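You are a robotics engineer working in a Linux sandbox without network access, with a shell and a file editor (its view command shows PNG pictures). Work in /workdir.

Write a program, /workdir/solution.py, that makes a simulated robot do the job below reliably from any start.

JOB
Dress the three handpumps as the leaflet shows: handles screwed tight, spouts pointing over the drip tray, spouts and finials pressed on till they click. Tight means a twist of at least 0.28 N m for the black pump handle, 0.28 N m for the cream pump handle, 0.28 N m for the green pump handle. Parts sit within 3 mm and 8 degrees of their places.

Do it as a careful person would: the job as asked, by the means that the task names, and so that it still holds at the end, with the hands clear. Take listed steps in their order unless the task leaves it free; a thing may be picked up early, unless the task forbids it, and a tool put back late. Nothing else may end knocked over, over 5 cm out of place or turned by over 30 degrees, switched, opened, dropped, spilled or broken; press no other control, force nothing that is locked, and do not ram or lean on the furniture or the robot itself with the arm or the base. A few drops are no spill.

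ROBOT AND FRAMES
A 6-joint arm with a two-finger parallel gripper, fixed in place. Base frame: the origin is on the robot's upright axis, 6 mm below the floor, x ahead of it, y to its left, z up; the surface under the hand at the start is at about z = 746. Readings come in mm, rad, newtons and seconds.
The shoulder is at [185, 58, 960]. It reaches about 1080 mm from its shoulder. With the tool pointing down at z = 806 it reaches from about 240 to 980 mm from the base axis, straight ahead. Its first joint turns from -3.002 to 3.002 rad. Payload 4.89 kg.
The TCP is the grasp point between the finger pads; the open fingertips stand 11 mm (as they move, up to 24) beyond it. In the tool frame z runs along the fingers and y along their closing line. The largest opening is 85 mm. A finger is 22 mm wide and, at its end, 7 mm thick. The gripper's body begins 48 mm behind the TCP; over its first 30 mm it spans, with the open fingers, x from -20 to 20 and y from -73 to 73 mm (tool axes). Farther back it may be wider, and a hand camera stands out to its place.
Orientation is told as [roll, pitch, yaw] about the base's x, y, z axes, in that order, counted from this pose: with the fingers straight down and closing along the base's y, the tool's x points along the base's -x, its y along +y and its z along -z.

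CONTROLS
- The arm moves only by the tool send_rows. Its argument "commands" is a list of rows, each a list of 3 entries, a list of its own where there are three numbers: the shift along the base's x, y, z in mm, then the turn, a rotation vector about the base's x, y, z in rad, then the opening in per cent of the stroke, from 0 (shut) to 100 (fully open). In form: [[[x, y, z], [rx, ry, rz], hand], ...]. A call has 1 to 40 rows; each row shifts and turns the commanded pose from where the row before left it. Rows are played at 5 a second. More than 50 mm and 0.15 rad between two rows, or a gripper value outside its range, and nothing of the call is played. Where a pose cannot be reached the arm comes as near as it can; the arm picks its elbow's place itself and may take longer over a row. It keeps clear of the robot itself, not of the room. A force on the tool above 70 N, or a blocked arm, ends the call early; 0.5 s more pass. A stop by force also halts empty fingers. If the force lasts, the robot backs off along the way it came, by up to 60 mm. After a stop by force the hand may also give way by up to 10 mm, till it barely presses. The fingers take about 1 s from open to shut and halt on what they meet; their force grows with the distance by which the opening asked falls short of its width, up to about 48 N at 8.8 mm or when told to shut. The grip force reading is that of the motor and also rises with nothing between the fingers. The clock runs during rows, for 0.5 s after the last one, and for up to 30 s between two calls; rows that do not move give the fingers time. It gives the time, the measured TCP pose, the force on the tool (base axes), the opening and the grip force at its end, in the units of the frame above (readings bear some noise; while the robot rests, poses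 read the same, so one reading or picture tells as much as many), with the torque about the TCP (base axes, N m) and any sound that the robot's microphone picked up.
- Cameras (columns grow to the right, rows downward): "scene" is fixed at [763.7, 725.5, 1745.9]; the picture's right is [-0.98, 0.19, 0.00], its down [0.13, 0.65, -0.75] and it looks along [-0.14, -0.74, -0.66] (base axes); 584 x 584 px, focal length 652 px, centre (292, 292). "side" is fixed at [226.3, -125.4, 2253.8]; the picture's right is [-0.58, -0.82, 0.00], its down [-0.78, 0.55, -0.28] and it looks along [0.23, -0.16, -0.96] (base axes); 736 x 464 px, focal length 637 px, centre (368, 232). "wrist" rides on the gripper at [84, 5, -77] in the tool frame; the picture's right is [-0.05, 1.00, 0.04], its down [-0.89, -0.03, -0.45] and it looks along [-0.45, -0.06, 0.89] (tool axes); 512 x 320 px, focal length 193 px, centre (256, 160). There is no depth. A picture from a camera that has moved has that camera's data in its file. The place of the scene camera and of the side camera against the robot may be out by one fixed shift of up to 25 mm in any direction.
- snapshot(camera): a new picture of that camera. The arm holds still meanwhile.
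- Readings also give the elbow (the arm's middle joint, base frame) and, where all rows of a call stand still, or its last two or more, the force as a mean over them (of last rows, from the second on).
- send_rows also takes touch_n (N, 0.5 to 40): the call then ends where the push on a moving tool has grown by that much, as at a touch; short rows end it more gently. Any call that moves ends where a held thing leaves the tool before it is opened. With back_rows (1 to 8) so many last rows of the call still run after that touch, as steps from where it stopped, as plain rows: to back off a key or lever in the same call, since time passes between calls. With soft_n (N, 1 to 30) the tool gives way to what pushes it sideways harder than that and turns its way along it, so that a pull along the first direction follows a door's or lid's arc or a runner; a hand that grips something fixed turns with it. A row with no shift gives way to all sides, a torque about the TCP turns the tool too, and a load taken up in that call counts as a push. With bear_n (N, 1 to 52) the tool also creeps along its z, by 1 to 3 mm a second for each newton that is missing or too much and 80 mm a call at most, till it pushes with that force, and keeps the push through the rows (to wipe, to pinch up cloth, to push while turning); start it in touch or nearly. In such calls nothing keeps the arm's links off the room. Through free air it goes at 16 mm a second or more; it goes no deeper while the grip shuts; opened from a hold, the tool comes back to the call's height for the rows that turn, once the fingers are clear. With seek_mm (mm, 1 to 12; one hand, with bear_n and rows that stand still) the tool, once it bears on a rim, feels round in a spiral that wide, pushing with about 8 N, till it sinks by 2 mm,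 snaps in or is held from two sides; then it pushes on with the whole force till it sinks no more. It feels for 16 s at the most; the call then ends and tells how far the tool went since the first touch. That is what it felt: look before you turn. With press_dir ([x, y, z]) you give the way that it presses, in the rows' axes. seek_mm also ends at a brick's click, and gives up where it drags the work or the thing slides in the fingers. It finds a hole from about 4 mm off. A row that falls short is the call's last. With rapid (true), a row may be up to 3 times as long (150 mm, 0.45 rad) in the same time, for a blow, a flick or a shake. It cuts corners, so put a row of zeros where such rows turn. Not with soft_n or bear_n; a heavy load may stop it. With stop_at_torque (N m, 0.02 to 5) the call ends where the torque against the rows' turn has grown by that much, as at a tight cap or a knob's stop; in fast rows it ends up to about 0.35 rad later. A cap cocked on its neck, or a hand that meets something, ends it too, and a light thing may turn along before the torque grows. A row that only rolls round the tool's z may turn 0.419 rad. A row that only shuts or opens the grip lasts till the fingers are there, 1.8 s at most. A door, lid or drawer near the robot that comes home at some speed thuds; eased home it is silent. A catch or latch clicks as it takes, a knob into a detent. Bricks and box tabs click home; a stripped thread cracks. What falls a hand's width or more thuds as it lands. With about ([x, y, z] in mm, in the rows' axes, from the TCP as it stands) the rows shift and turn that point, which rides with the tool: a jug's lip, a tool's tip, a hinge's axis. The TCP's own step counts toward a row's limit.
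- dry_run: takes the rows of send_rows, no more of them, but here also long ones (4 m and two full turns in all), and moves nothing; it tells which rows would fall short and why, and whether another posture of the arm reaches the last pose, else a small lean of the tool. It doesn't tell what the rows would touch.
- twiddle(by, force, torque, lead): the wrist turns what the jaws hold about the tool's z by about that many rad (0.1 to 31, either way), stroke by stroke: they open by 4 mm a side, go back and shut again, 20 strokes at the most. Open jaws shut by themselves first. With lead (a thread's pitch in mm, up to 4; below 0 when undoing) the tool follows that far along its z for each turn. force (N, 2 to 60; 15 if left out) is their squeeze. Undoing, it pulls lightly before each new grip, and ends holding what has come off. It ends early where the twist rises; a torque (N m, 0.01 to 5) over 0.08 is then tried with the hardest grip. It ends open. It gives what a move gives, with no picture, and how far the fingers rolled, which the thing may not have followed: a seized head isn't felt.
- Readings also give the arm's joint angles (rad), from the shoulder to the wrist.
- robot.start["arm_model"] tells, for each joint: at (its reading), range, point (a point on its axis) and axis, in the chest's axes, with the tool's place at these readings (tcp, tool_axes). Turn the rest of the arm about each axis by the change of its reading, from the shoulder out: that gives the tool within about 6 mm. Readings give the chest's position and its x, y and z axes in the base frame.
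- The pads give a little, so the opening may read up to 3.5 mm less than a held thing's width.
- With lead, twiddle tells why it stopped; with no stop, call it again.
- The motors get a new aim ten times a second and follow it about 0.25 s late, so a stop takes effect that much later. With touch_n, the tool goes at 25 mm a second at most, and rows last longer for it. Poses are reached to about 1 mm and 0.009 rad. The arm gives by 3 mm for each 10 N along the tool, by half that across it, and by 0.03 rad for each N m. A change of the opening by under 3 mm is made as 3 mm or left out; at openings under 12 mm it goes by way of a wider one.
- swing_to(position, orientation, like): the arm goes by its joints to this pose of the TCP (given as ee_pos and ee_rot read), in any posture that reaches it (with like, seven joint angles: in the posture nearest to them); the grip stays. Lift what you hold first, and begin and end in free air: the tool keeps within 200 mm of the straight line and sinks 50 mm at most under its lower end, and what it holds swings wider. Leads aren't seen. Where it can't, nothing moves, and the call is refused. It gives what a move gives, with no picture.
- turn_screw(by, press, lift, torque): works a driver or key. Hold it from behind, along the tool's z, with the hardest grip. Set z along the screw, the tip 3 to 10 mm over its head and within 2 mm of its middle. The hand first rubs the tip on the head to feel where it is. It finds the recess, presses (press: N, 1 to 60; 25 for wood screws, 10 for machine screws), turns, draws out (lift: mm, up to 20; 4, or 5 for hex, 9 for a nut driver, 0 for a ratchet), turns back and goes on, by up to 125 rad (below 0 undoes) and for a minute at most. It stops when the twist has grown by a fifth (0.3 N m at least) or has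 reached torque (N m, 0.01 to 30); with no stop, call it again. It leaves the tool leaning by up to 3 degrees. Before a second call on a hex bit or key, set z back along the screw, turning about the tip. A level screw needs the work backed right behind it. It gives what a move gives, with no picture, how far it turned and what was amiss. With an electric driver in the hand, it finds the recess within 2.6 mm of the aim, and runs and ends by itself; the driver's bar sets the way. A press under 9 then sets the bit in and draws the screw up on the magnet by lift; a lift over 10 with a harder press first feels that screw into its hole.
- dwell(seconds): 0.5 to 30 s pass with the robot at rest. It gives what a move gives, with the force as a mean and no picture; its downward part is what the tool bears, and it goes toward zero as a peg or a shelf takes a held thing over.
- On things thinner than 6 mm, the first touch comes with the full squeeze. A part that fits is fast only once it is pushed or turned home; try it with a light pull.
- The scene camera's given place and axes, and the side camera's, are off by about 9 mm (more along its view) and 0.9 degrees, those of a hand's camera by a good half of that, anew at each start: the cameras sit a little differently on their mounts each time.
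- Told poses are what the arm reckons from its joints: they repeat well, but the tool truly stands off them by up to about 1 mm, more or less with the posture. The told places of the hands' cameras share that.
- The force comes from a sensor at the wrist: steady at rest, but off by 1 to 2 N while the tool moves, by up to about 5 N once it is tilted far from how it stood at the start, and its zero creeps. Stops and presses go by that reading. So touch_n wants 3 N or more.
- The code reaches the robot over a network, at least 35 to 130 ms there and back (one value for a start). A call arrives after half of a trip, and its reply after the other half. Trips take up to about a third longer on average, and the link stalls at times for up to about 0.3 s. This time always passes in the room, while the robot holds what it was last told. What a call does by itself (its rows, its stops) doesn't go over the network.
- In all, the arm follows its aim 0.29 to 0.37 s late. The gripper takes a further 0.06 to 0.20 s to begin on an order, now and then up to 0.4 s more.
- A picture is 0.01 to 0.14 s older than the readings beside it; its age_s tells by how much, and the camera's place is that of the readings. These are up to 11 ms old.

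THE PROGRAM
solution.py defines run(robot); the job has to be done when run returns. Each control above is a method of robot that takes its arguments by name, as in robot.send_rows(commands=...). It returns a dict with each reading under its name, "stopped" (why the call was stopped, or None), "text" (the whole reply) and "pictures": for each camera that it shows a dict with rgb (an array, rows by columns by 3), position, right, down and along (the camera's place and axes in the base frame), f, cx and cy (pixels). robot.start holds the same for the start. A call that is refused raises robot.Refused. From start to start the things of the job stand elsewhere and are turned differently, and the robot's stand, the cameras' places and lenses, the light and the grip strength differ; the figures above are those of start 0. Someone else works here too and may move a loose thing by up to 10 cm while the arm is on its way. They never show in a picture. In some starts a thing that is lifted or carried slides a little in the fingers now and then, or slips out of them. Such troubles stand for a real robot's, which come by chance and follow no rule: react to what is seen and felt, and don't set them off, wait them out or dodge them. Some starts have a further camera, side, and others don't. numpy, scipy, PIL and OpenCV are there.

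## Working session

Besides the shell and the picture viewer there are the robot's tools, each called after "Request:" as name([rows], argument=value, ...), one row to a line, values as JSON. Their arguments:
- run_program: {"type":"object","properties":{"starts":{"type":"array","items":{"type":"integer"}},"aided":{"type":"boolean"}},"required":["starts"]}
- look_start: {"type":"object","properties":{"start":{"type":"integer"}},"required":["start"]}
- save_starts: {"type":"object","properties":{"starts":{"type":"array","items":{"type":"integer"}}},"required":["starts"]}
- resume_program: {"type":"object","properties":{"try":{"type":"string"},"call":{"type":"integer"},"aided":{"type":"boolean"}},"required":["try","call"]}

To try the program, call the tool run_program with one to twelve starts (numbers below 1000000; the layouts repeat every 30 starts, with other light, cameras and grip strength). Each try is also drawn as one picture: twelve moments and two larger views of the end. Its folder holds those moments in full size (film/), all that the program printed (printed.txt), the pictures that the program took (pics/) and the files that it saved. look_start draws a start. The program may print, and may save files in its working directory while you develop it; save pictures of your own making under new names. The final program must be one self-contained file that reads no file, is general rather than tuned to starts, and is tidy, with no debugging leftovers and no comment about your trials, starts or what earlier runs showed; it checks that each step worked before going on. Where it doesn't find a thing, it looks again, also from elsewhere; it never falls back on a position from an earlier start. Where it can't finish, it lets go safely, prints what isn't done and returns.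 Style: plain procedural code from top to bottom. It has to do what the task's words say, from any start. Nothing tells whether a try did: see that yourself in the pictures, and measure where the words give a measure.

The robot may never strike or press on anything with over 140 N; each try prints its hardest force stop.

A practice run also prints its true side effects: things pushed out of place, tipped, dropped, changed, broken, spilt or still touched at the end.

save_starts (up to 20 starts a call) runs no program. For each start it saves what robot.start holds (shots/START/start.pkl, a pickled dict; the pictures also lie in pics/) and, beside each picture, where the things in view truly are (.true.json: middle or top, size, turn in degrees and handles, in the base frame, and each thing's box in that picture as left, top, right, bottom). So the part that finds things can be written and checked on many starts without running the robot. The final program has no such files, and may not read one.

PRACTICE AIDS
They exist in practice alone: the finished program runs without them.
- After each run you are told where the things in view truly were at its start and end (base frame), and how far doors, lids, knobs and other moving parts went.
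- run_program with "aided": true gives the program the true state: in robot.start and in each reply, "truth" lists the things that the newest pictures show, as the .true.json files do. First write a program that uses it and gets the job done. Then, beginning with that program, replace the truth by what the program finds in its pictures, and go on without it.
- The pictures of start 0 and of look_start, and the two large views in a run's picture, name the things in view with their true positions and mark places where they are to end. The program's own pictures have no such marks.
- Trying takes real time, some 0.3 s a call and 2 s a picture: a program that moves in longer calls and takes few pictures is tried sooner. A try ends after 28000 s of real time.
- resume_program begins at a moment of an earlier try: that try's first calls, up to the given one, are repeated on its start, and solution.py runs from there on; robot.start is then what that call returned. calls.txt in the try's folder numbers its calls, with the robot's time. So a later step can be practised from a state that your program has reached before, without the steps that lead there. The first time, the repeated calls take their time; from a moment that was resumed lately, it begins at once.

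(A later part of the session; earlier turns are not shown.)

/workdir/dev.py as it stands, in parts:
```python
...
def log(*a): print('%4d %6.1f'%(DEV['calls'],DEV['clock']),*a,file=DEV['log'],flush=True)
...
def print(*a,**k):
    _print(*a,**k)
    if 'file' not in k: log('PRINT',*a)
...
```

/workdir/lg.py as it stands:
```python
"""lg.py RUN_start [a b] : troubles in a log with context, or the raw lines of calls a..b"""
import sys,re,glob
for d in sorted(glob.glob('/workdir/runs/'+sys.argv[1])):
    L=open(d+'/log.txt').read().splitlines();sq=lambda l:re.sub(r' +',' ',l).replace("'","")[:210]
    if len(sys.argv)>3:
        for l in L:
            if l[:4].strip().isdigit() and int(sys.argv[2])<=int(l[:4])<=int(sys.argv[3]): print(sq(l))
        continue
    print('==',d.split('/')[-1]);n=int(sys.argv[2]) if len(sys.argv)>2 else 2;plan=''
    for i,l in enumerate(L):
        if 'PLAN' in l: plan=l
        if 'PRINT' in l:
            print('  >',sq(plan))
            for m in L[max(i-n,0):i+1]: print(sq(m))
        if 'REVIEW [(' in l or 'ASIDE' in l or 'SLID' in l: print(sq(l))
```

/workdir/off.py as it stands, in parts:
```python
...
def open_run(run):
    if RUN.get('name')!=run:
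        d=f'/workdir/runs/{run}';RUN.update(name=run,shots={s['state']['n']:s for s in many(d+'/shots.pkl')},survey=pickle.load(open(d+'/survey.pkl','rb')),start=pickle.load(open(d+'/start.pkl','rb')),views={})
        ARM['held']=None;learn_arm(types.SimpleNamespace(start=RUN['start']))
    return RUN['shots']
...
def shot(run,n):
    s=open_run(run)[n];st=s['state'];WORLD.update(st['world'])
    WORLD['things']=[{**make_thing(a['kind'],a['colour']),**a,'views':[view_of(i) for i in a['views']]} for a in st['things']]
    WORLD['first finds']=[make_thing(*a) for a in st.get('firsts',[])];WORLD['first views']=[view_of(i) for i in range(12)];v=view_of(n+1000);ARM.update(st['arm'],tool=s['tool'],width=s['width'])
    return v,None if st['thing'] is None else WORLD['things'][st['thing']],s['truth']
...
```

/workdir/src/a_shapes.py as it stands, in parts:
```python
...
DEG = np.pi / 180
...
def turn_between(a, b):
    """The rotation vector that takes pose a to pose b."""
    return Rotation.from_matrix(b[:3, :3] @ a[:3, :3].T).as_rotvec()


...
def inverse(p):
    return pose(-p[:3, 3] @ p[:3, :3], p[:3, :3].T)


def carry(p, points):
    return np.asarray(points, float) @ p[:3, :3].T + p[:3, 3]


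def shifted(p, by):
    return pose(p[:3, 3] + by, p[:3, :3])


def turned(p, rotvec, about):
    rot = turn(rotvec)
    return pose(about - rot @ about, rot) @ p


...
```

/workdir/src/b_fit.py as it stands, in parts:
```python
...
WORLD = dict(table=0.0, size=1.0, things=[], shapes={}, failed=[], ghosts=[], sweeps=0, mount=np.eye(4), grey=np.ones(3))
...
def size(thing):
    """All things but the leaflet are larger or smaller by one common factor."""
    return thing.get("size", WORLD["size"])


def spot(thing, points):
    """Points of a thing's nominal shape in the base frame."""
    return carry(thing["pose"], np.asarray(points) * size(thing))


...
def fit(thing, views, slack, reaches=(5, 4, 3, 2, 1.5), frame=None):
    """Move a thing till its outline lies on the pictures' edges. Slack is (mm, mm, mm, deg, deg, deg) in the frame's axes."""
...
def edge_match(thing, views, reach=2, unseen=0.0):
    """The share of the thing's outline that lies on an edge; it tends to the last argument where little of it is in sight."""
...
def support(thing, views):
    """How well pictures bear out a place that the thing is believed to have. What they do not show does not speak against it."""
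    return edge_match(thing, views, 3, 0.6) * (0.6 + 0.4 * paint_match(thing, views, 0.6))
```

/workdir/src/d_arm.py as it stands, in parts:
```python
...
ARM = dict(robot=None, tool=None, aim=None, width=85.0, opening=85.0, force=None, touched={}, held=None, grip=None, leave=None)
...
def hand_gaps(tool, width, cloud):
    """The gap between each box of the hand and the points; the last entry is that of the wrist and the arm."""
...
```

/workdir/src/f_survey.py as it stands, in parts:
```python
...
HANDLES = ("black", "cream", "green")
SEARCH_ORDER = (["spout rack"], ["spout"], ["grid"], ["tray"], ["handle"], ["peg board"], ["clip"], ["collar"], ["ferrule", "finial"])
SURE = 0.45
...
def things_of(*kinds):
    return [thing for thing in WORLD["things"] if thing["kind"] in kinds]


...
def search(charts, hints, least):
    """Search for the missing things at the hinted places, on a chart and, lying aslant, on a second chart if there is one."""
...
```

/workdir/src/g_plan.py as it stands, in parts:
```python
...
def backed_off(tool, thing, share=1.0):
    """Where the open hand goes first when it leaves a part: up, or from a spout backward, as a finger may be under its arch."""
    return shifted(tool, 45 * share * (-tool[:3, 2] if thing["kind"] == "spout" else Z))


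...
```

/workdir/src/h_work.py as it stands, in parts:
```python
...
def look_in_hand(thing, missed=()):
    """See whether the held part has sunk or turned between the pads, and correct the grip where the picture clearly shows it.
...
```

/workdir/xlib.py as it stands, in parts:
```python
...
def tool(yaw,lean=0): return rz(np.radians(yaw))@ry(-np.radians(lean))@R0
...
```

```bash
cd /workdir && python3 lg.py 030_start32 63 92 | cut -c1-230; grep -h "INSERTED tray\|INSERTED grid" runs/029*/log.txt runs/030*/log.txt | cut -c13-90 | paste - - 
```

```text
 63 200.3 check tray moved(tool) [0. 0.3 0. ] [ 0. 0. -0.2] edge 0.77 paint 0.79 TRUE-est(tool) [-2.6 0.2 -0.8] tilt 0/0 yaw 0
 64 201.5 . (2, array([-0.2, 0. , 0.6])) {touch_n: 6} p [382.6, -741.4, 765.9] F [-0.1, -0.4, -0.5] T [0.06, 0.0, 0.0] w 20.3 
 65 203.3 . (2, array([0., 0., 0.])) p [382.3, -740.6, 766.4] F [0.5, -0.5, 0.3] T [0.2, 0.16, -0.01] w 3.2 
 66 205.6 . (8, array([ 0., 0., 30.])) p [382.5, -741.5, 796.1] F [-0.2, -0.4, -1.8] T [0.04, -0.01, -0.01] w 3.2 
 67 207.0 . (3, array([ 0. , 0. , 61.6])) p [382.5, -741.3, 857.0] F [0.1, -0.2, -1.8] T [0.01, 0.02, -0.01] w 3.2 
 68 211.3 . (18, array([242. , 122.8, -1.1])) p [624.0, -618.7, 856.3] F [-0.6, -0.4, -1.5] T [0.05, -0.11, -0.01] w 3.2 
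 69 211.3 inhand tray moved(tool) [0. 0. 0.] [0. 0. 0.] edge 0.76 paint 0.83 TRUE-est(tool) [-2.5 0.5 0. ] tilt 1/0 yaw 1
 70 215.4 . (15, array([ 0.6, 0.1, -69.3])) {touch_n: 5} p [624.2, -618.5, 787.6] F [0.1, -0.1, -1.2] T [-0.03, -0.01, 0.0] w 3.2 
 71 215.4 inhand tray moved(tool) [-0. -0. -0.] [ 0. -0. -0.] edge 0.75 paint 0.82 TRUE-est(tool) [-3.1 0.7 -0.5] tilt 0/0 yaw 0
 72 216.8 . (2, array([ 0.4, -0.1, -0.6])) {touch_n: 5} p [624.9, -618.2, 787.1] F [0.0, -0.3, -1.5] T [0.02, -0.03, 0.0] w 3.2 
 73 218.7 . (11, array([ 0. , 0. , -23.4])) {touch_n: 4} p [624.2, -618.5, 779.4] F [-0.1, 0.1, -0.4] T [-0.09, 0.13, -0.01] w 3.2 stopped in row 6: the force on the tool changed by as much as was asked; th 
 74 225.3 . (5, array([0., 0., 0.])) {bear_n: 8, seek_mm: 3, press_dir: [0, 0, -1]} p [621.4, -618.7, 776.7] F [0.6, -1.8, -0.6] T [0.01, 0.0, 0.04] w 3.2 stopped in row 5: it sank and bears again, or is held f
 75 226.5 . (7, array([ 0. , 0. , -12.7])) {touch_n: 4} p [621.4, -618.7, 776.7] F [0.1, -0.8, 0.2] T [0.27, -0.22, 0.05] w 3.2 stopped in row 3: the force on the tool changed by as much as was asked; th 
 76 243.8 . (5, array([0., 0., 0.])) {bear_n: 8, seek_mm: 5, press_dir: [0, 0, -1]} p [623.1, -617.2, 776.5] F [-2.2, 1.0, 8.7] T [0.07, 0.06, 1.06] w 3.6 
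 77 245.0 . (7, array([ 0., 0., -13.])) {touch_n: 4} p [623.1, -617.1, 776.5] F [0.4, -0.9, 0.1] T [0.03, 0.08, 0.38] w 3.2 stopped in row 3: the force on the tool changed by as much as was asked; th 
 78 246.2 . (2, array([ 1.5, -1.5, 0.7])) {touch_n: 6} p [624.8, -618.8, 779.1] F [-2.2, 2.0, 2.5] T [-0.44, 0.6, 0.17] w 3.2 
 79 247.3 . (2, array([-0.2, 0.2, -1.9])) {touch_n: 6} p [624.7, -619.0, 778.4] F [-2.1, 1.5, 5.3] T [-0.57, 0.74, 0.09] w 3.2 
 79 247.3 INSERTED tray [-0.1 -0.6 5.7] [-0.4 0.5 -0.1]
 80 249.4 . (2, array([0., 0., 0.])) p [624.6, -619.0, 777.9] F [0.0, -0.2, -0.6] T [0.05, -0.01, 0.0] w 18.0 
 81 251.4 . (6, array([ 0., 0., 45.])) p [624.9, -618.7, 820.5] F [-0.1, -0.2, -1.2] T [0.03, -0.02, -0.02] w 18.0 
 82 251.4 stayed tray moved(tool) [0. 0. 0.] [0. 0. 0.] edge 0.69 paint 0.92 TRUE-est(tool) [-3.9 1.1 -4.6] tilt 2/0 yaw -0
 82 251.4 FILL grid (0, 121.1, 10.3)
 82 251.4 PLAN grid seat c1 0/0 hold (-55, 0, 23) open 31/29 r 583 cpu 0
 83 252.7 . (1, array([ 0. , 0. , 23.6])) p [624.9, -618.5, 843.4] F [0.1, -0.3, -0.6] T [0.06, 0.02, -0.01] w 18.0 
 84 257.6 . (19, array([-155.9, 202.5, -0.1])) p [468.7, -416.3, 843.5] F [0.0, -0.1, -0.4] T [0.04, -0.01, 0.02] w 30.8 
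 85 257.6 check grid moved(tool) [ 0. 0.2 -0. ] [ 0. -0. -0.] edge 0.62 paint 0.86 TRUE-est(tool) [ 0.3 -0.7 -0.7] tilt 0/0 yaw -180
 86 261.7 . (16, array([ -0.2, 0.1, -68.6])) {touch_n: 6} p [468.8, -416.6, 775.4] F [0.0, 0.0, 0.1] T [0.0, 0.0, -0.01] w 30.8 
 87 261.7 check grid moved(tool) [-0. 0.1 0. ] [-0. 0. -0.] edge 0.60 paint 0.69 TRUE-est(tool) [ 0.3 -0.8 -0.7] tilt 0/0 yaw -180
 88 263.0 . (2, array([-0.4, 0.3, -0.5])) {touch_n: 6} p [468.3, -416.1, 774.5] F [-0.2, -0.1, -0.1] T [0.03, -0.03, -0.01] w 30.8 
 89 264.9 . (2, array([0., 0., 0.])) p [468.4, -416.2, 774.4] F [-0.3, -0.2, 0.0] T [0.06, -0.07, 0.0] w 14.4 
 90 267.3 . (8, array([ 0., 0., 30.])) p [468.4, -415.5, 804.8] F [-0.3, -0.7, -1.7] T [0.16, -0.07, -0.02] w 14.4 
 91 268.6 . (3, array([ 0. , 0. , 60.4])) p [468.6, -415.6, 865.5] F [-0.4, -0.4, -1.4] T [0.11, -0.1, -0.01] w 14.4 
 92 275.4 . (30, array([ 94.8, -219.7, -0.5])) p [563.0, -636.1, 864.3] F [0.0, -0.3, -0.6] T [0.02, 0.04, 0.02] w 14.4 
INSERTED tray [-1.2 -0.7  1.5] [-0.3  0.2  0.2]	INSERTED grid [-0.7  0.1  1.3] [0.  0.1 0.1]
INSERTED tray [-0.   0.4 -1.9] [0.3 0.1 0.3]	INSERTED grid [-0.1 -0.4  0.8] [ 0.1  0.1 -0. ]
INSERTED tray [0.7 0.4 1. ] [ 0.2 -0.3 -0. ]	INSERTED grid [-0.5  0.3  0.9] [0.2 0.1 0.1]
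INSERTED tray [-2.6 -1.2  2.5] [0.6 2.9 0.5]	INSERTED grid [ 0.4 -0.2  1. ] [ 0.1 -0.   0.1]
INSERTED tray [-0.3  0.3  0.3] [ 0.   0.3 -0.1]	INSERTED grid [ 0.2 -0.6  0.6] [ 0.2  0.1 -0.2]
INSERTED tray [-0.3 -0.2  1.7] [-0.1  0.4 -0.4]	INSERTED grid [ 0.2 -0.6  0.6] [ 0.1 -0.3 -0.3]
INSERTED tray [ 0.1 -0.2 -0.2] [ 0.2  0.3 -0. ]	INSERTED grid [-0.1  0.2  0.3] [-0.1 -0.1  0.1]
INSERTED tray [ 0.1 -0.4  1.1] [ 0.1  0.1 -0. ]	INSERTED grid [ 0.5 -0.2  0.8] [-0.1 -0.3  0. ]
INSERTED tray [-0.1 -0.6  5.7] [-0.4  0.5 -0.1]	INSERTED grid [0.4 0.  6.1] [-0.1 -0.2 -0.1]
INSERTED tray [ 0.9  0.8 -2.6] [ 0.2 -0.6  0. ]	INSERTED grid [0.5 0.3 0.3] [-0.2 -0.1  0. ]
INSERTED tray [ 0.7  1.2 -1. ] [-0.4  0.4 -0.1]	INSERTED grid [-0.   0.6 -0.2] [ 0.2 -0.1  0.2]
INSERTED tray [0.9 0.9 0.8] [ 0.4 -0.4 -0.1]	INSERTED grid [ 0.1 -0.3 -0.4] [ 0.1 -0.1  0.1]
INSERTED tray [1.  0.7 0.4] [ 0.3 -0.2  0.1]	INSERTED grid [-1.  -0.2 -0.4] [0.1 0.2 0. ]
INSERTED tray [-0.2 -0.  -2.5] [0.2 0.3 0. ]	INSERTED grid [-0.5 -0.1 -0.1] [-0.   0.  -0.2]
INSERTED tray [-1.1 -0.7  0.5] [-0.3  0.2  0.1]	INSERTED grid [ 0.2 -0.5 -0.2] [-0.1 -0.1  0.3]
INSERTED tray [-0.2  0.3  1.1] [ 0.1 -0.1 -0. ]	INSERTED grid [0.1 0.1 0.5] [-0.2  0.  -0.1]
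INSERTED tray [-0.   0.4 -0.4] [-0.2 -0.1  0.2]	INSERTED grid [ 0.2  0.1 -1.6] [ 0.1  0.1 -0.3]
INSERTED tray [-0.7 -0.2  0.6] [-0.2  0.2  0.2]	INSERTED grid [-0.3 -0.4  0.1] [-0.2 -0.   0.1]
INSERTED tray [-0.1 -2.3  0.9] [-0.5 -0.1 -0. ]	INSERTED grid [-0.6 -0.8 -0.1] [-0.   0.1  0. ]
```

```bash
cd /workdir && python3 lg.py 030_start47 162 200 | cut -c1-200
```

```text
 162 420.1 . (5, array([ 0. , 0. , 100.9])) p [437.4, -524.6, 976.0] F [-0.6, -0.3, -0.3] T [0.07, -0.1, 0.03] w 26.5 
 163 425.4 . (23, array([-259.8, -366.4, -12.8])) p [178.0, -891.7, 963.0] F [-0.2, 0.5, 0.0] T [-0.02, -0.03, -0.02] w 26.5 
 164 425.4 check spout moved(tool) [ 0.2 0.3 -0.3] [-0.2 0.3 0. ] edge 0.63 paint 0.80 
 165 432.7 . (32, array([ 11.9, -12.4, -145.5])) {touch_n: 6} p [190.0, -903.3, 817.1] F [-0.7, -0.2, 2.1] T [0.15, -0.02, 0.04] w 26.5 
 166 433.8 . (2, array([-0.1, -0.8, 0.4])) {touch_n: 6} p [189.9, -903.9, 817.2] F [-0.6, -0.6, 1.6] T [0.18, -0.02, 0.05] w 26.5 
 167 433.8 check spout moved(tool) [-0.1 -0.2 0.2] [0.1 0.2 0.3] edge 0.81 paint 0.69 
 168 435.1 . (2, array([ 0.1, -0.3, 0.3])) {touch_n: 6} p [189.9, -903.9, 817.3] F [-0.5, 0.1, 1.0] T [0.07, -0.03, 0.01] w 26.5 
 169 437.0 . (2, array([0., 0., 0.])) p [189.8, -903.9, 818.2] F [-0.5, -0.4, 2.2] T [0.11, -0.05, 0.02] w 9.9 
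 170 438.2 . (2, array([-1.2, 1.1, -0.1])) {touch_n: 8} p [188.9, -902.9, 818.0] F [-0.4, 0.4, 1.2] T [0.11, -0.09, 0.03] w 9.9 
 171 440.1 . (6, array([ 0., 0., 21.])) p [189.2, -902.9, 837.3] F [-0.9, -0.3, -2.7] T [0.11, -0.07, 0.03] w 9.9 
 172 441.4 . (3, array([0., 0., 9.])) p [189.1, -903.6, 846.9] F [-0.4, -0.8, -2.8] T [0.05, -0.13, 0.03] w 9.9 
 174 442.6 . (2, array([ 0. , 0. , 45.6])) p [189.1, -903.5, 893.3] F [-0.5, -1.3, -2.6] T [0.12, -0.14, 0.05] w 9.9 
 175 447.2 . (19, array([194.2, 280.5, -0. ])) p [382.1, -622.7, 894.5] F [-3.7, -2.5, 0.9] T [-0.02, 0.05, 0.07] w 9.9 
 176 447.2 inhand spout moved(tool) [0. 0. 0.] [0. 0. 0.] edge 0.31 paint 0.67 
 177 448.7 . (9, array([ 0.7, 0.4, -36.4])) {touch_n: 5} p [383.1, -622.5, 893.3] F [-0.5, -0.4, -2.9] T [0.21, -0.21, 0.04] w 9.9 stopped in row 3: the force on the tool changed by as much as was ask
 178 448.7 inhand spout moved(tool) [-0. -0. -0.] [ 0. -0. 0.] edge 0.30 paint 0.66 
 179 450.1 . (9, array([ -0.3, 0.2, -35.2])) {touch_n: 5} p [382.8, -622.8, 893.4] F [-1.8, 0.0, -1.2] T [0.16, -0.1, 0.03] w 9.9 stopped in row 3: the force on the tool changed by as much as was aske
 180 451.2 . (29, array([ 0. , 0. , -68.3])) {touch_n: 4} p [382.8, -623.5, 893.7] F [-1.6, -0.8, -1.5] T [0.17, -0.06, 0.04] w 9.9 stopped in row 3: the force on the tool changed by as much as was as
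 181 465.4 . (5, array([0., 0., 0.])) {bear_n: 8, seek_mm: 3, press_dir: [0, 0, -1]} p [384.8, -619.6, 887.8] F [-0.9, -1.8, -0.4] T [0.22, -0.25, 0.09] w 9.9 stopped in row 5: it sank and bears again
 182 466.6 . (27, array([ 0. , 0. , -62.8])) {touch_n: 4} p [384.6, -619.8, 887.8] F [-1.6, -1.7, -1.3] T [0.27, -0.17, 0.1] w 9.9 stopped in row 3: the force on the tool changed by as much as was ask
 183 483.9 . (5, array([0., 0., 0.])) {bear_n: 8, seek_mm: 5, press_dir: [0, 0, -1]} p [385.0, -613.5, 880.8] F [-4.1, -3.6, 3.9] T [0.0, 0.06, 0.04] w 9.9 
 184 485.1 . (24, array([ 0. , 0. , -55.9])) {touch_n: 4} p [385.8, -613.1, 879.9] F [-0.4, -0.4, -1.7] T [0.26, -0.14, 0.03] w 9.9 stopped in row 3: the force on the tool changed by as much as was as
 185 486.6 . (4, array([ 0., 0., -12.])) p [386.6, -612.7, 879.2] F [-2.0, 1.0, 17.6] T [0.4, -0.26, 0.08] w 9.9 
 186 487.6 . (4, array([-3. , -9.2, -9.8])) {touch_n: 5} p [386.2, -613.1, 879.4] F [-1.2, 0.9, 0.9] T [0.36, -0.03, 0.01] w 9.9 stopped in row 2: the force on the tool changed by as much as was asked
 187 487.6 inhand spout moved(tool) [ 0. 0. -0.] [-0. -0. -0.] edge 0.35 paint 0.57 
 188 489.1 . (6, array([ -3.4, -9.2, -21.3])) {touch_n: 5} p [386.4, -614.0, 879.5] F [-1.2, -1.0, -1.5] T [0.14, -0.08, 0.02] w 9.9 stopped in row 3: the force on the tool changed by as much as was a
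 189 490.1 . (23, array([ 0. , 0. , -54.5])) {touch_n: 4} p [386.6, -614.1, 879.5] F [-0.6, -1.6, -1.1] T [0.18, -0.12, 0.05] w 9.9 stopped in row 3: the force on the tool changed by as much as was as
 190 507.5 . (5, array([0., 0., 0.])) {bear_n: 8, seek_mm: 5, press_dir: [0, 0, -1]} p [389.7, -617.9, 879.5] F [3.5, 3.9, 5.6] T [0.45, -0.48, 0.04] w 9.9 
 191 508.6 . (23, array([ 0. , 0. , -54.5])) {touch_n: 4} p [388.4, -617.8, 879.4] F [0.1, 0.6, -1.2] T [0.18, -0.21, 0.02] w 9.9 stopped in row 3: the force on the tool changed by as much as was aske
 192 510.2 . (4, array([ 0. , 0. , -11.4])) p [388.0, -618.0, 879.0] F [1.1, 4.2, 19.0] T [0.45, -0.36, 0.1] w 9.9 
 193 511.3 . (4, array([-5.6, -4.5, -9.9])) {touch_n: 5} p [387.8, -618.2, 879.4] F [-0.3, 0.4, 2.1] T [0.27, -0.1, 0.01] w 9.9 stopped in row 3: the force on the tool changed by as much as was asked;
 194 511.3 SLID spout [9.2 0.1 1.2] 
 194 511.3 inhand spout moved(tool) [9.2 0.1 1.2] [-0. -9. 0.] edge 0.44 paint 0.55 
 195 512.8 . (4, array([ -0.5, -8. , -12.2])) {touch_n: 5} p [388.9, -620.9, 880.1] F [-1.2, -1.2, -0.3] T [0.26, -0.09, 0.04] w 9.9 stopped in row 3: the force on the tool changed by as much as was a
 196 513.9 . (20, array([ 0. , 0. , -46.4])) {touch_n: 4} p [388.9, -620.8, 880.1] F [-0.4, -1.4, -1.9] T [0.24, -0.18, 0.05] w 9.9 stopped in row 3: the force on the tool changed by as much as was as
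 197 531.2 . (5, array([0., 0., 0.])) {bear_n: 8, seek_mm: 5, press_dir: [0, 0, -1]} p [392.5, -615.4, 879.5] F [-4.0, 0.1, 7.3] T [0.22, 0.04, 0.05] w 9.9 
 198 532.6 . (20, array([ 0. , 0. , -45.8])) {touch_n: 4} p [393.0, -615.5, 879.9] F [-2.4, -0.5, 0.6] T [0.1, 0.02, 0.0] w 9.9 stopped in row 3: the force on the tool changed by as much as was asked;
 199 549.9 . (5, array([0., 0., 0.])) {bear_n: 8, seek_mm: 9, press_dir: [0, 0, -1]} p [394.6, -608.4, 879.2] F [-4.2, -2.5, 7.5] T [0.02, 0.13, 0.03] w 9.9 
 200 551.1 . (20, array([ 0. , 0. , -45.5])) {touch_n: 4} p [394.8, -607.8, 879.3] F [-2.4, -3.3, 0.7] T [0.08, -0.05, 0.07] w 9.9 stopped in row 3: the force on the tool changed by as much as was ask
```

```bash
cd /workdir && cat > t25.py <<'E'
import glob,re,numpy as np
np.set_printoptions(suppress=True,precision=1,linewidth=200)
for f in sorted(glob.glob('runs/02[4-9]_start*/log.txt')+glob.glob('runs/03*_start*/log.txt')):
    L=open(f).read().splitlines();out=[]
    for i,l in enumerate(L):
        if 'PLAN spout' in l:
            seq=[]
            for m in L[i+1:i+40]:
                if 'inhand' in m or 'PLAN' in m: break
                g=re.search(r'F \[(.*?)\] T .* w ([\d.]+)',m)
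                if g: seq.append((float(g[1].split(',')[2]),float(g[2])))
            k=[j for j,s in enumerate(seq) if s[1]<15 and j>1]
            if k and len(seq)>k[0]+4: k=k[0];out.append('%s|%s'%(np.array([s[0] for s in seq[k-2:k]]),np.array([s[0] for s in seq[k+2:k+5]])))
    print(f[5:16],*out[:4])
E
python3 t25.py | tail -32
```

```text
024_start41 [-0.4 -0.4]|[-2.2 -2.  -2. ] [0.8 0.7]|[-0.5 -0.9 -0.9] [1.1 1.1]|[-0.9 -0.1 -0.7]
024_start42 [0.8 0.7]|[-0.5 -1.1 -0.8] [1.3 0.9]|[-0.6  0.1 -0.4] [0.9 0.9]|[ 0.  -0.6 -0.6] [ 0.8 -0.1]|[-0.9 -0.9 -1.3]
024_start45 [-1.1 -1. ]|[-2.9 -2.8 -2.9] [0.8 1. ]|[-0.6 -0.7 -0.6] [0.8 1.1]|[-0.7 -0.3 -0.6]
024_start49
024_start52 [-0.1 -0.5]|[-2.3 -1.9 -2. ] [1.3 1.4]|[-1.  -0.8 -0.8] [0.6 0.7]|[-0.2 -1.1 -0.4]
024_start53 [0.1 0.3]|[-0.6 -0.6 -0.8] [0.4 0.1]|[-0.6 -0.5 -0.2] [-1. -1.]|[-1.7 -1.9 -1.8] [0.4 0.2]|[-0.3 -0.2 -0.2]
026_start41
027_start41
028_start61 [ 0.2 -0.2]|[-1.2 -1.1 -1.6] [-0.2 -0.4]|[-1.4 -1.5 -1.2] [-0.5 -0.6]|[-1.7 -1.5 -1.4]
028_start66 [2.  2.1]|[1.9 1.  1.2] [-3.7 -4.6]|[-5.8 -6.6 -5.5] [-1.6 -1.4]|[-2.5 -3.  -3. ]
028_start78 [1.  0.8]|[-1.1 -1.9 -0.6] [-1.6 -0.9]|[-2.6 -3.2 -3.7] [-1.1 -1.2]|[-2.4 -2.7 -2.7]
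028_start80 [-0.5 -0.4]|[-1.2 -1.1 -2.6] [-0.4 -0.4]|[-1.8 -2.3 -2. ] [-0.1 -0.4]|[-1.3 -1.3 -1.7]
029_start30 [1.7 1.2]|[0.3 0.4 0.7] [2.1 1.5]|[1.1 0.7 0.6] [1.8 1.5]|[1.  0.6 0.9]
029_start39 [0.4 0. ]|[-1.2 -1.5 -1.1] [0.2 0.4]|[-0.9 -1.2 -1.1] [0.7 0.1]|[-1.  -0.9 -1.2]
029_start49 [0.4 0. ]|[-1.  -0.6 -0.7] [1.9 1.5]|[0.5 0.1 0.4] [1.6 1.3]|[0.2 0.2 0.5]
029_start53 [0.3 0.7]|[-0.4 -0.6 -0.3] [0.6 0.3]|[-0.5 -0.6 -0.4] [0.4 0.3]|[-0.2 -0.5 -0.1]
029_start70 [1.3 1.2]|[-0.1 -1.1  0.1] [ 0.4 -0.1]|[-0.1 -0.4 -0.5] [0.9 0.5]|[ 0.3 -0.9 -0.8]
029_start71 [1.2 1.3]|[0.1 0.  0.2] [-1.1 -1. ]|[-2.4 -2.4 -2.1] [0.9 0.8]|[-0.9 -0.9 -0.8] [1.8 1.7]|[0.  0.3 0.3]
029_start72 [-0.8 -0.9]|[-2.6 -1.8 -1.9] [1.6 1.6]|[0.1 0.2 0.2] [2.2 2. ]|[0.2 0.1 0.1]
029_start82 [-0.7 -0.3]|[-1.2 -1.8 -1. ] [-0.9 -0.9]|[-1.1 -1.2 -1.8] [1.3 1. ]|[ 0.1  0.  -0.3]
030_start32 [-0.4 -0.4]|[-2.2 -2.1 -1.9] [-0.6 -0.6]|[-2.1 -2.4 -2. ] [-0.7 -0.6]|[-2.7 -2.5 -1.9]
030_start33 [2.7 2.3]|[1.  1.4 1. ] [ 0.  -0.2]|[-1.2 -1.6 -1.4] [0.6 0.5]|[-1.  -0.7 -0.8]
030_start34 [-0.1  0.1]|[-1.6 -1.9 -1.9] [-0.3  0.2]|[-1.6 -1.6 -1.4] [-0.1 -0.2]|[-1.7 -1.7 -1.8]
030_start35 [1.5 1.6]|[-0.5  0.1  0.3] [0.9 1. ]|[-0.1  0.2  0.5] [0.7 0.9]|[-0.3 -0.4  0.1]
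030_start37 [-0.1 -0.2]|[-1.6 -1.3 -1.3] [-0.4 -0.4]|[-1.3 -1.8 -1. ] [-0.4 -0.1]|[-1.  -0.9 -1.1]
030_start38 [-0.6 -0.5]|[-1.6 -1.7 -1.2] [-1.  -0.8]|[-1.6 -1.6 -1.3]
030_start43 [-2.  -1.8]|[-2.8 -3.1 -3. ] [-0.8 -0.8]|[-2.7 -2.  -1.8] [-0.4 -0.6]|[-2.  -2.5 -2.7]
030_start44 [-0.4 -0.3]|[-2.2 -1.9 -2.4] [0.8 0.8]|[-0.4 -0.5 -0.7] [-0.5 -0.7]|[-1.8 -1.4 -1. ]
030_start46
030_start47 [1. 1.]|[-0.2 -1.3 -1. ] [2.  1.4]|[-1.5 -0.7 -0.8] [1.6 1. ]|[-2.7 -2.8 -2.6]
030_start51 [0.7 0.5]|[-0.4 -0.3 -0.6] [0.3 0.2]|[-1.  -1.1 -1.1] [0.1 0.2]|[-1.9 -0.6 -1.7]
030_start54 [-0.6 -0.5]|[-1.9 -2.2 -2.2] [-0.2 -0.4]|[-2.3 -2.6 -2.6] [-0.7 -1. ]|[-2.7 -3.  -2.3]
```

```bash
cd /workdir && export OMP_NUM_THREADS=1 OPENBLAS_NUM_THREADS=1; cat > t26.py <<'E'
from off import *
import os
def scores(rack,foot,view):
    flat=rack['pose'];cup=carry(inverse(flat),foot)[0]/size(rack);out=[]
    for end,rise in [(187.5,0)]+list(itertools.product([e for e in (-136.5,187.5) if abs(e-cup)>100],(14,22,30))):
        rack['pose']=turned(flat,flat[:3,1]*rise/(end-cup),spot(dict(rack,pose=flat),end*X))
        a=edge_match(rack,[view],2,.5)
        fit(rack,[view],(1,1,0,0,0,.5),(5,4,3,2))
        out.append((a,edge_match(rack,[view],2,.5)))
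    rack['pose']=flat
    return cup,np.array(out)
for d in sorted(glob.glob('runs/0[23][890]_start*')):
    run=d.split('/')[1]
    if not os.path.exists(d+'/shots.pkl'): continue
    S=open_run(run)
    for n in S:
        st=S[n]['state']
        if st['held'] is not None and st['tag'] is None and st['things'][st['held']]['kind']=='spout':
            v,_,T=shot(run,n);t=WORLD['things'][st['held']];rack=things_of('spout rack')[0]
            cup,o=scores(rack,spot(t,9*Z),v)
            print(run,n,'cup %4.0f sup %.2f'%(cup,support(rack,[v])),o[0],o[1:].max(0),'%.2f'%(o[0,1]-o[1:,1].max()))
E
python3 t26.py | awk '{print $NF, $0}' | sort -n | cut -d' ' -f2- | (head -22; echo; wc -l)
```

```text
030_start47 173 cup  109 sup 0.30 [0.17 0.36] [0.45 0.46] -0.10
030_start34 99 cup -112 sup 0.56 [0.48 0.66] [0.62 0.71] -0.04
029_start49 217 cup   -2 sup 0.53 [0.55 0.64] [0.58 0.64] -0.00
029_start82 220 cup  107 sup 0.58 [0.5 0.6] [0.53 0.6 ] 0.00
030_start54 148 cup   -2 sup 0.61 [0.67 0.7 ] [0.57 0.7 ] 0.01
028_start80 194 cup -113 sup 0.54 [0.51 0.72] [0.68 0.7 ] 0.02
030_start32 152 cup   -1 sup 0.37 [0.4  0.58] [0.44 0.56] 0.02
030_start32 182 cup  110 sup 0.25 [0.24 0.41] [0.36 0.39] 0.02
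029_start49 247 cup  109 sup 0.51 [0.58 0.59] [0.32 0.56] 0.04
030_start51 154 cup  108 sup 0.56 [0.51 0.8 ] [0.64 0.74] 0.06
028_start80 167 cup  107 sup 0.50 [0.6  0.63] [0.32 0.56] 0.07
030_start33 143 cup   -1 sup 0.42 [0.32 0.77] [0.26 0.68] 0.08
029_start71 231 cup  109 sup 0.62 [0.6  0.62] [0.31 0.51] 0.11
028_start80 145 cup   -2 sup 0.30 [0.2  0.52] [0.26 0.36] 0.17
030_start43 144 cup   -2 sup 0.48 [0.44 0.62] [0.21 0.45] 0.17
030_start54 176 cup  108 sup 0.67 [0.69 0.69] [0.47 0.48] 0.21
029_start53 154 cup   -2 sup 0.54 [0.44 0.67] [0.19 0.44] 0.22
030_start43 177 cup  107 sup 0.45 [0.33 0.6 ] [0.11 0.37] 0.23
029_start53 118 cup -112 sup 0.58 [0.54 0.64] [0.2  0.39] 0.25
030_start33 172 cup  107 sup 0.41 [0.29 0.5 ] [0.09 0.25] 0.25
028_start66 226 cup  107 sup 0.64 [0.64 0.65] [0.17 0.37] 0.27
029_start70 92 cup -113 sup 0.54 [0.47 0.64] [0.19 0.37] 0.27

4
```

```bash
cd /workdir && export OMP_NUM_THREADS=1 OPENBLAS_NUM_THREADS=1; python3 lg.py 030_start38 141 160 | cut -c1-190; cat > t27.py <<'E'
from off import *
v,t,T=shot('030_start38',158);ARM['held']=t
g0=ARM['grip'];look_in_hand(t);tool=ARM['tool']
for g in (g0,ARM['grip']):
    own=carry(tool@g,t['shape']['skin']*size(t))
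    print(turn_between(g0,g)/DEG)
    for op in (26,18):
        print(np.min([hand_gaps(shifted(backed_off(tool,t,min(way/45,1)),Z*max(way-45,0)),op,own) for way in (2,14,28,45,70,100,135,175,225)],0), hand_gaps(tool,op,own))
E
python3 t27.py
```

```text
 141 353.1 stayed spout moved(tool) [0. 0. 0.] [0. 0. 0.] edge 0.76 paint 0.81 TRUE-est(tool) [-0.3 -0.5 -0.1] tilt 0/0 yaw 0
 141 353.1 FILL spout (0, 55, 31.3)
 141 353.1 PLAN spout seat c6 24/26 hold (0, 0, 38) open 27/25 r 668 cpu 14
 142 368.7 . (4, array([ 0. , 0. , 99.5])) p [688.6, -251.9, 963.8] F [-0.7, -0.1, -1.0] T [0.03, -0.2, -0.03] w 25.6 
 143 374.1 . (23, array([-339.1, -329.2, -17.8])) p [350.2, -581.1, 945.9] F [-0.1, 0.0, -0.2] T [0.05, -0.06, -0.04] w 28.3 
 144 374.1 check spout moved(tool) [ 0.1 0.6 -0.2] [0. 0.1 0.2] edge 0.65 paint 0.89 
 145 381.1 . (31, array([ 11.7, -14.3, -137. ])) {touch_n: 6} p [360.5, -595.1, 808.6] F [0.4, -0.2, -0.6] T [0.06, -0.02, -0.05] w 28.3 
 146 382.3 . (2, array([ 1.4, -0.2, 0.3])) {touch_n: 6} p [362.7, -595.9, 808.8] F [-0.5, 0.0, -0.5] T [0.04, -0.14, -0.02] w 28.3 
 147 383.4 . (2, array([-0.8, 0.6, 0.1])) {touch_n: 6} p [361.5, -594.9, 808.8] F [0.1, -0.3, -0.6] T [0.06, -0.07, -0.05] w 28.3 
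 148 383.4 check spout moved(tool) [-0. 0.1 -0.1] [-0.2 0.1 0.1] edge 0.75 paint 0.83 
 149 384.7 . (2, array([0.1, 0.1, 0.1])) {touch_n: 6} p [361.4, -594.9, 808.8] F [0.4, -0.4, -1.0] T [0.06, -0.05, -0.06] w 28.3 
 150 385.9 . (2, array([ 0.6, -0.3, 0.3])) {touch_n: 6} p [362.4, -594.9, 809.7] F [-0.3, -0.3, -0.8] T [0.06, -0.12, -0.04] w 28.3 
 151 388.0 . (2, array([0., 0., 0.])) p [362.2, -595.0, 809.8] F [-1.6, -1.0, -1.1] T [0.01, -0.11, -0.03] w 9.2 
 152 389.2 . (2, array([-1.3, 1.4, -0.1])) {touch_n: 8} p [361.2, -593.7, 809.6] F [0.4, -0.8, -0.8] T [0.05, -0.1, -0.06] w 9.2 
 153 391.1 . (6, array([ 0., 0., 21.])) p [361.1, -593.9, 830.0] F [0.5, -0.3, -1.6] T [0.06, -0.02, -0.08] w 9.2 
 154 392.5 . (3, array([0., 0., 9.])) p [361.2, -593.7, 839.7] F [-0.6, -0.2, -1.6] T [0.04, -0.17, -0.04] w 9.2 
 156 393.7 . (2, array([ 0. , 0. , 45.6])) p [361.2, -593.5, 884.7] F [0.1, -0.7, -1.3] T [0.12, -0.08, -0.04] w 9.2 
 157 398.5 . (20, array([273.4, 250.7, -0. ])) p [634.1, -343.4, 885.2] F [-0.5, 0.1, -1.6] T [0.0, -0.17, -0.04] w 9.2 
 158 398.5 SLID spout [ 2.5 0. -3.5] 
 158 398.5 inhand spout moved(tool) [ 2.5 0. -3.5] [-0. -4.8 0. ] edge 0.67 paint 0.68 
 158 398.5 PRINT Trouble: the spout has slid too far in the fingers.
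 158 398.5 PRINT Trouble: there is no place to set the spout down.
 158 398.5 PRINT Trouble: there is no place to set the spout down.
 158 398.5 PRINT Trouble: there is no place to set the spout down.
 158 398.5 PRINT Trouble: there is no place to set the spout down.
 158 398.5 PRINT Trouble: there is no place to set the spout down.
 158 398.5 PRINT Trouble: there is no place to set the spout down.
 158 398.5 PRINT Trouble: there is no place to set the spout down.
 158 398.5 PRINT Trouble: there is no place to set the spout down.
 158 398.5 PRINT Trouble: there is no place to set the spout down.
 158 398.5 PRINT Trouble: there is no place to set the spout down.
 159 431.9 . (20, array([ 0. , 0. , -94.7])) {touch_n: 4} p [634.5, -342.5, 824.7] F [1.1, 1.1, -2.1] T [0.08, -0.05, 0.0] w 9.2 stopped in row 14: the force on the tool changed by as much a
 160 433.5 . (2, array([0., 0., 0.])) p [634.4, -343.6, 825.7] F [-0.9, -0.4, -0.7] T [0.08, -0.2, 0.0] w 27.6 
[0. 0. 0.]
[ 6.5  15.63  7.11 10.08 26.04  6.44 12.29 11.82 35.   35.   28.  ] [ 5.6  15.24  6.89  9.87 25.98  5.85 10.84  9.82 35.   35.   26.12]
[ 4.49 11.63  4.4   6.2  21.96  6.44 12.29 11.82 35.   35.   28.  ] [ 3.24 11.6   4.31  6.   21.94  5.85 10.84  9.82 35.   35.   26.12]
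[-0.   -4.76  0.  ]
[ 6.83 15.63  4.87  9.69 25.85  0.3   4.61  6.67 35.   35.   21.91] [ 5.82 15.37  4.65  9.67 25.83 -0.5   3.11  4.67 35.   35.   19.93]
[ 4.29 11.63  3.49  5.68 21.76  0.3   4.61  6.67 35.   35.   21.91] [ 3.57 11.61  3.41  5.76 21.76 -0.5   3.11  4.67 35.   35.   19.93]
```

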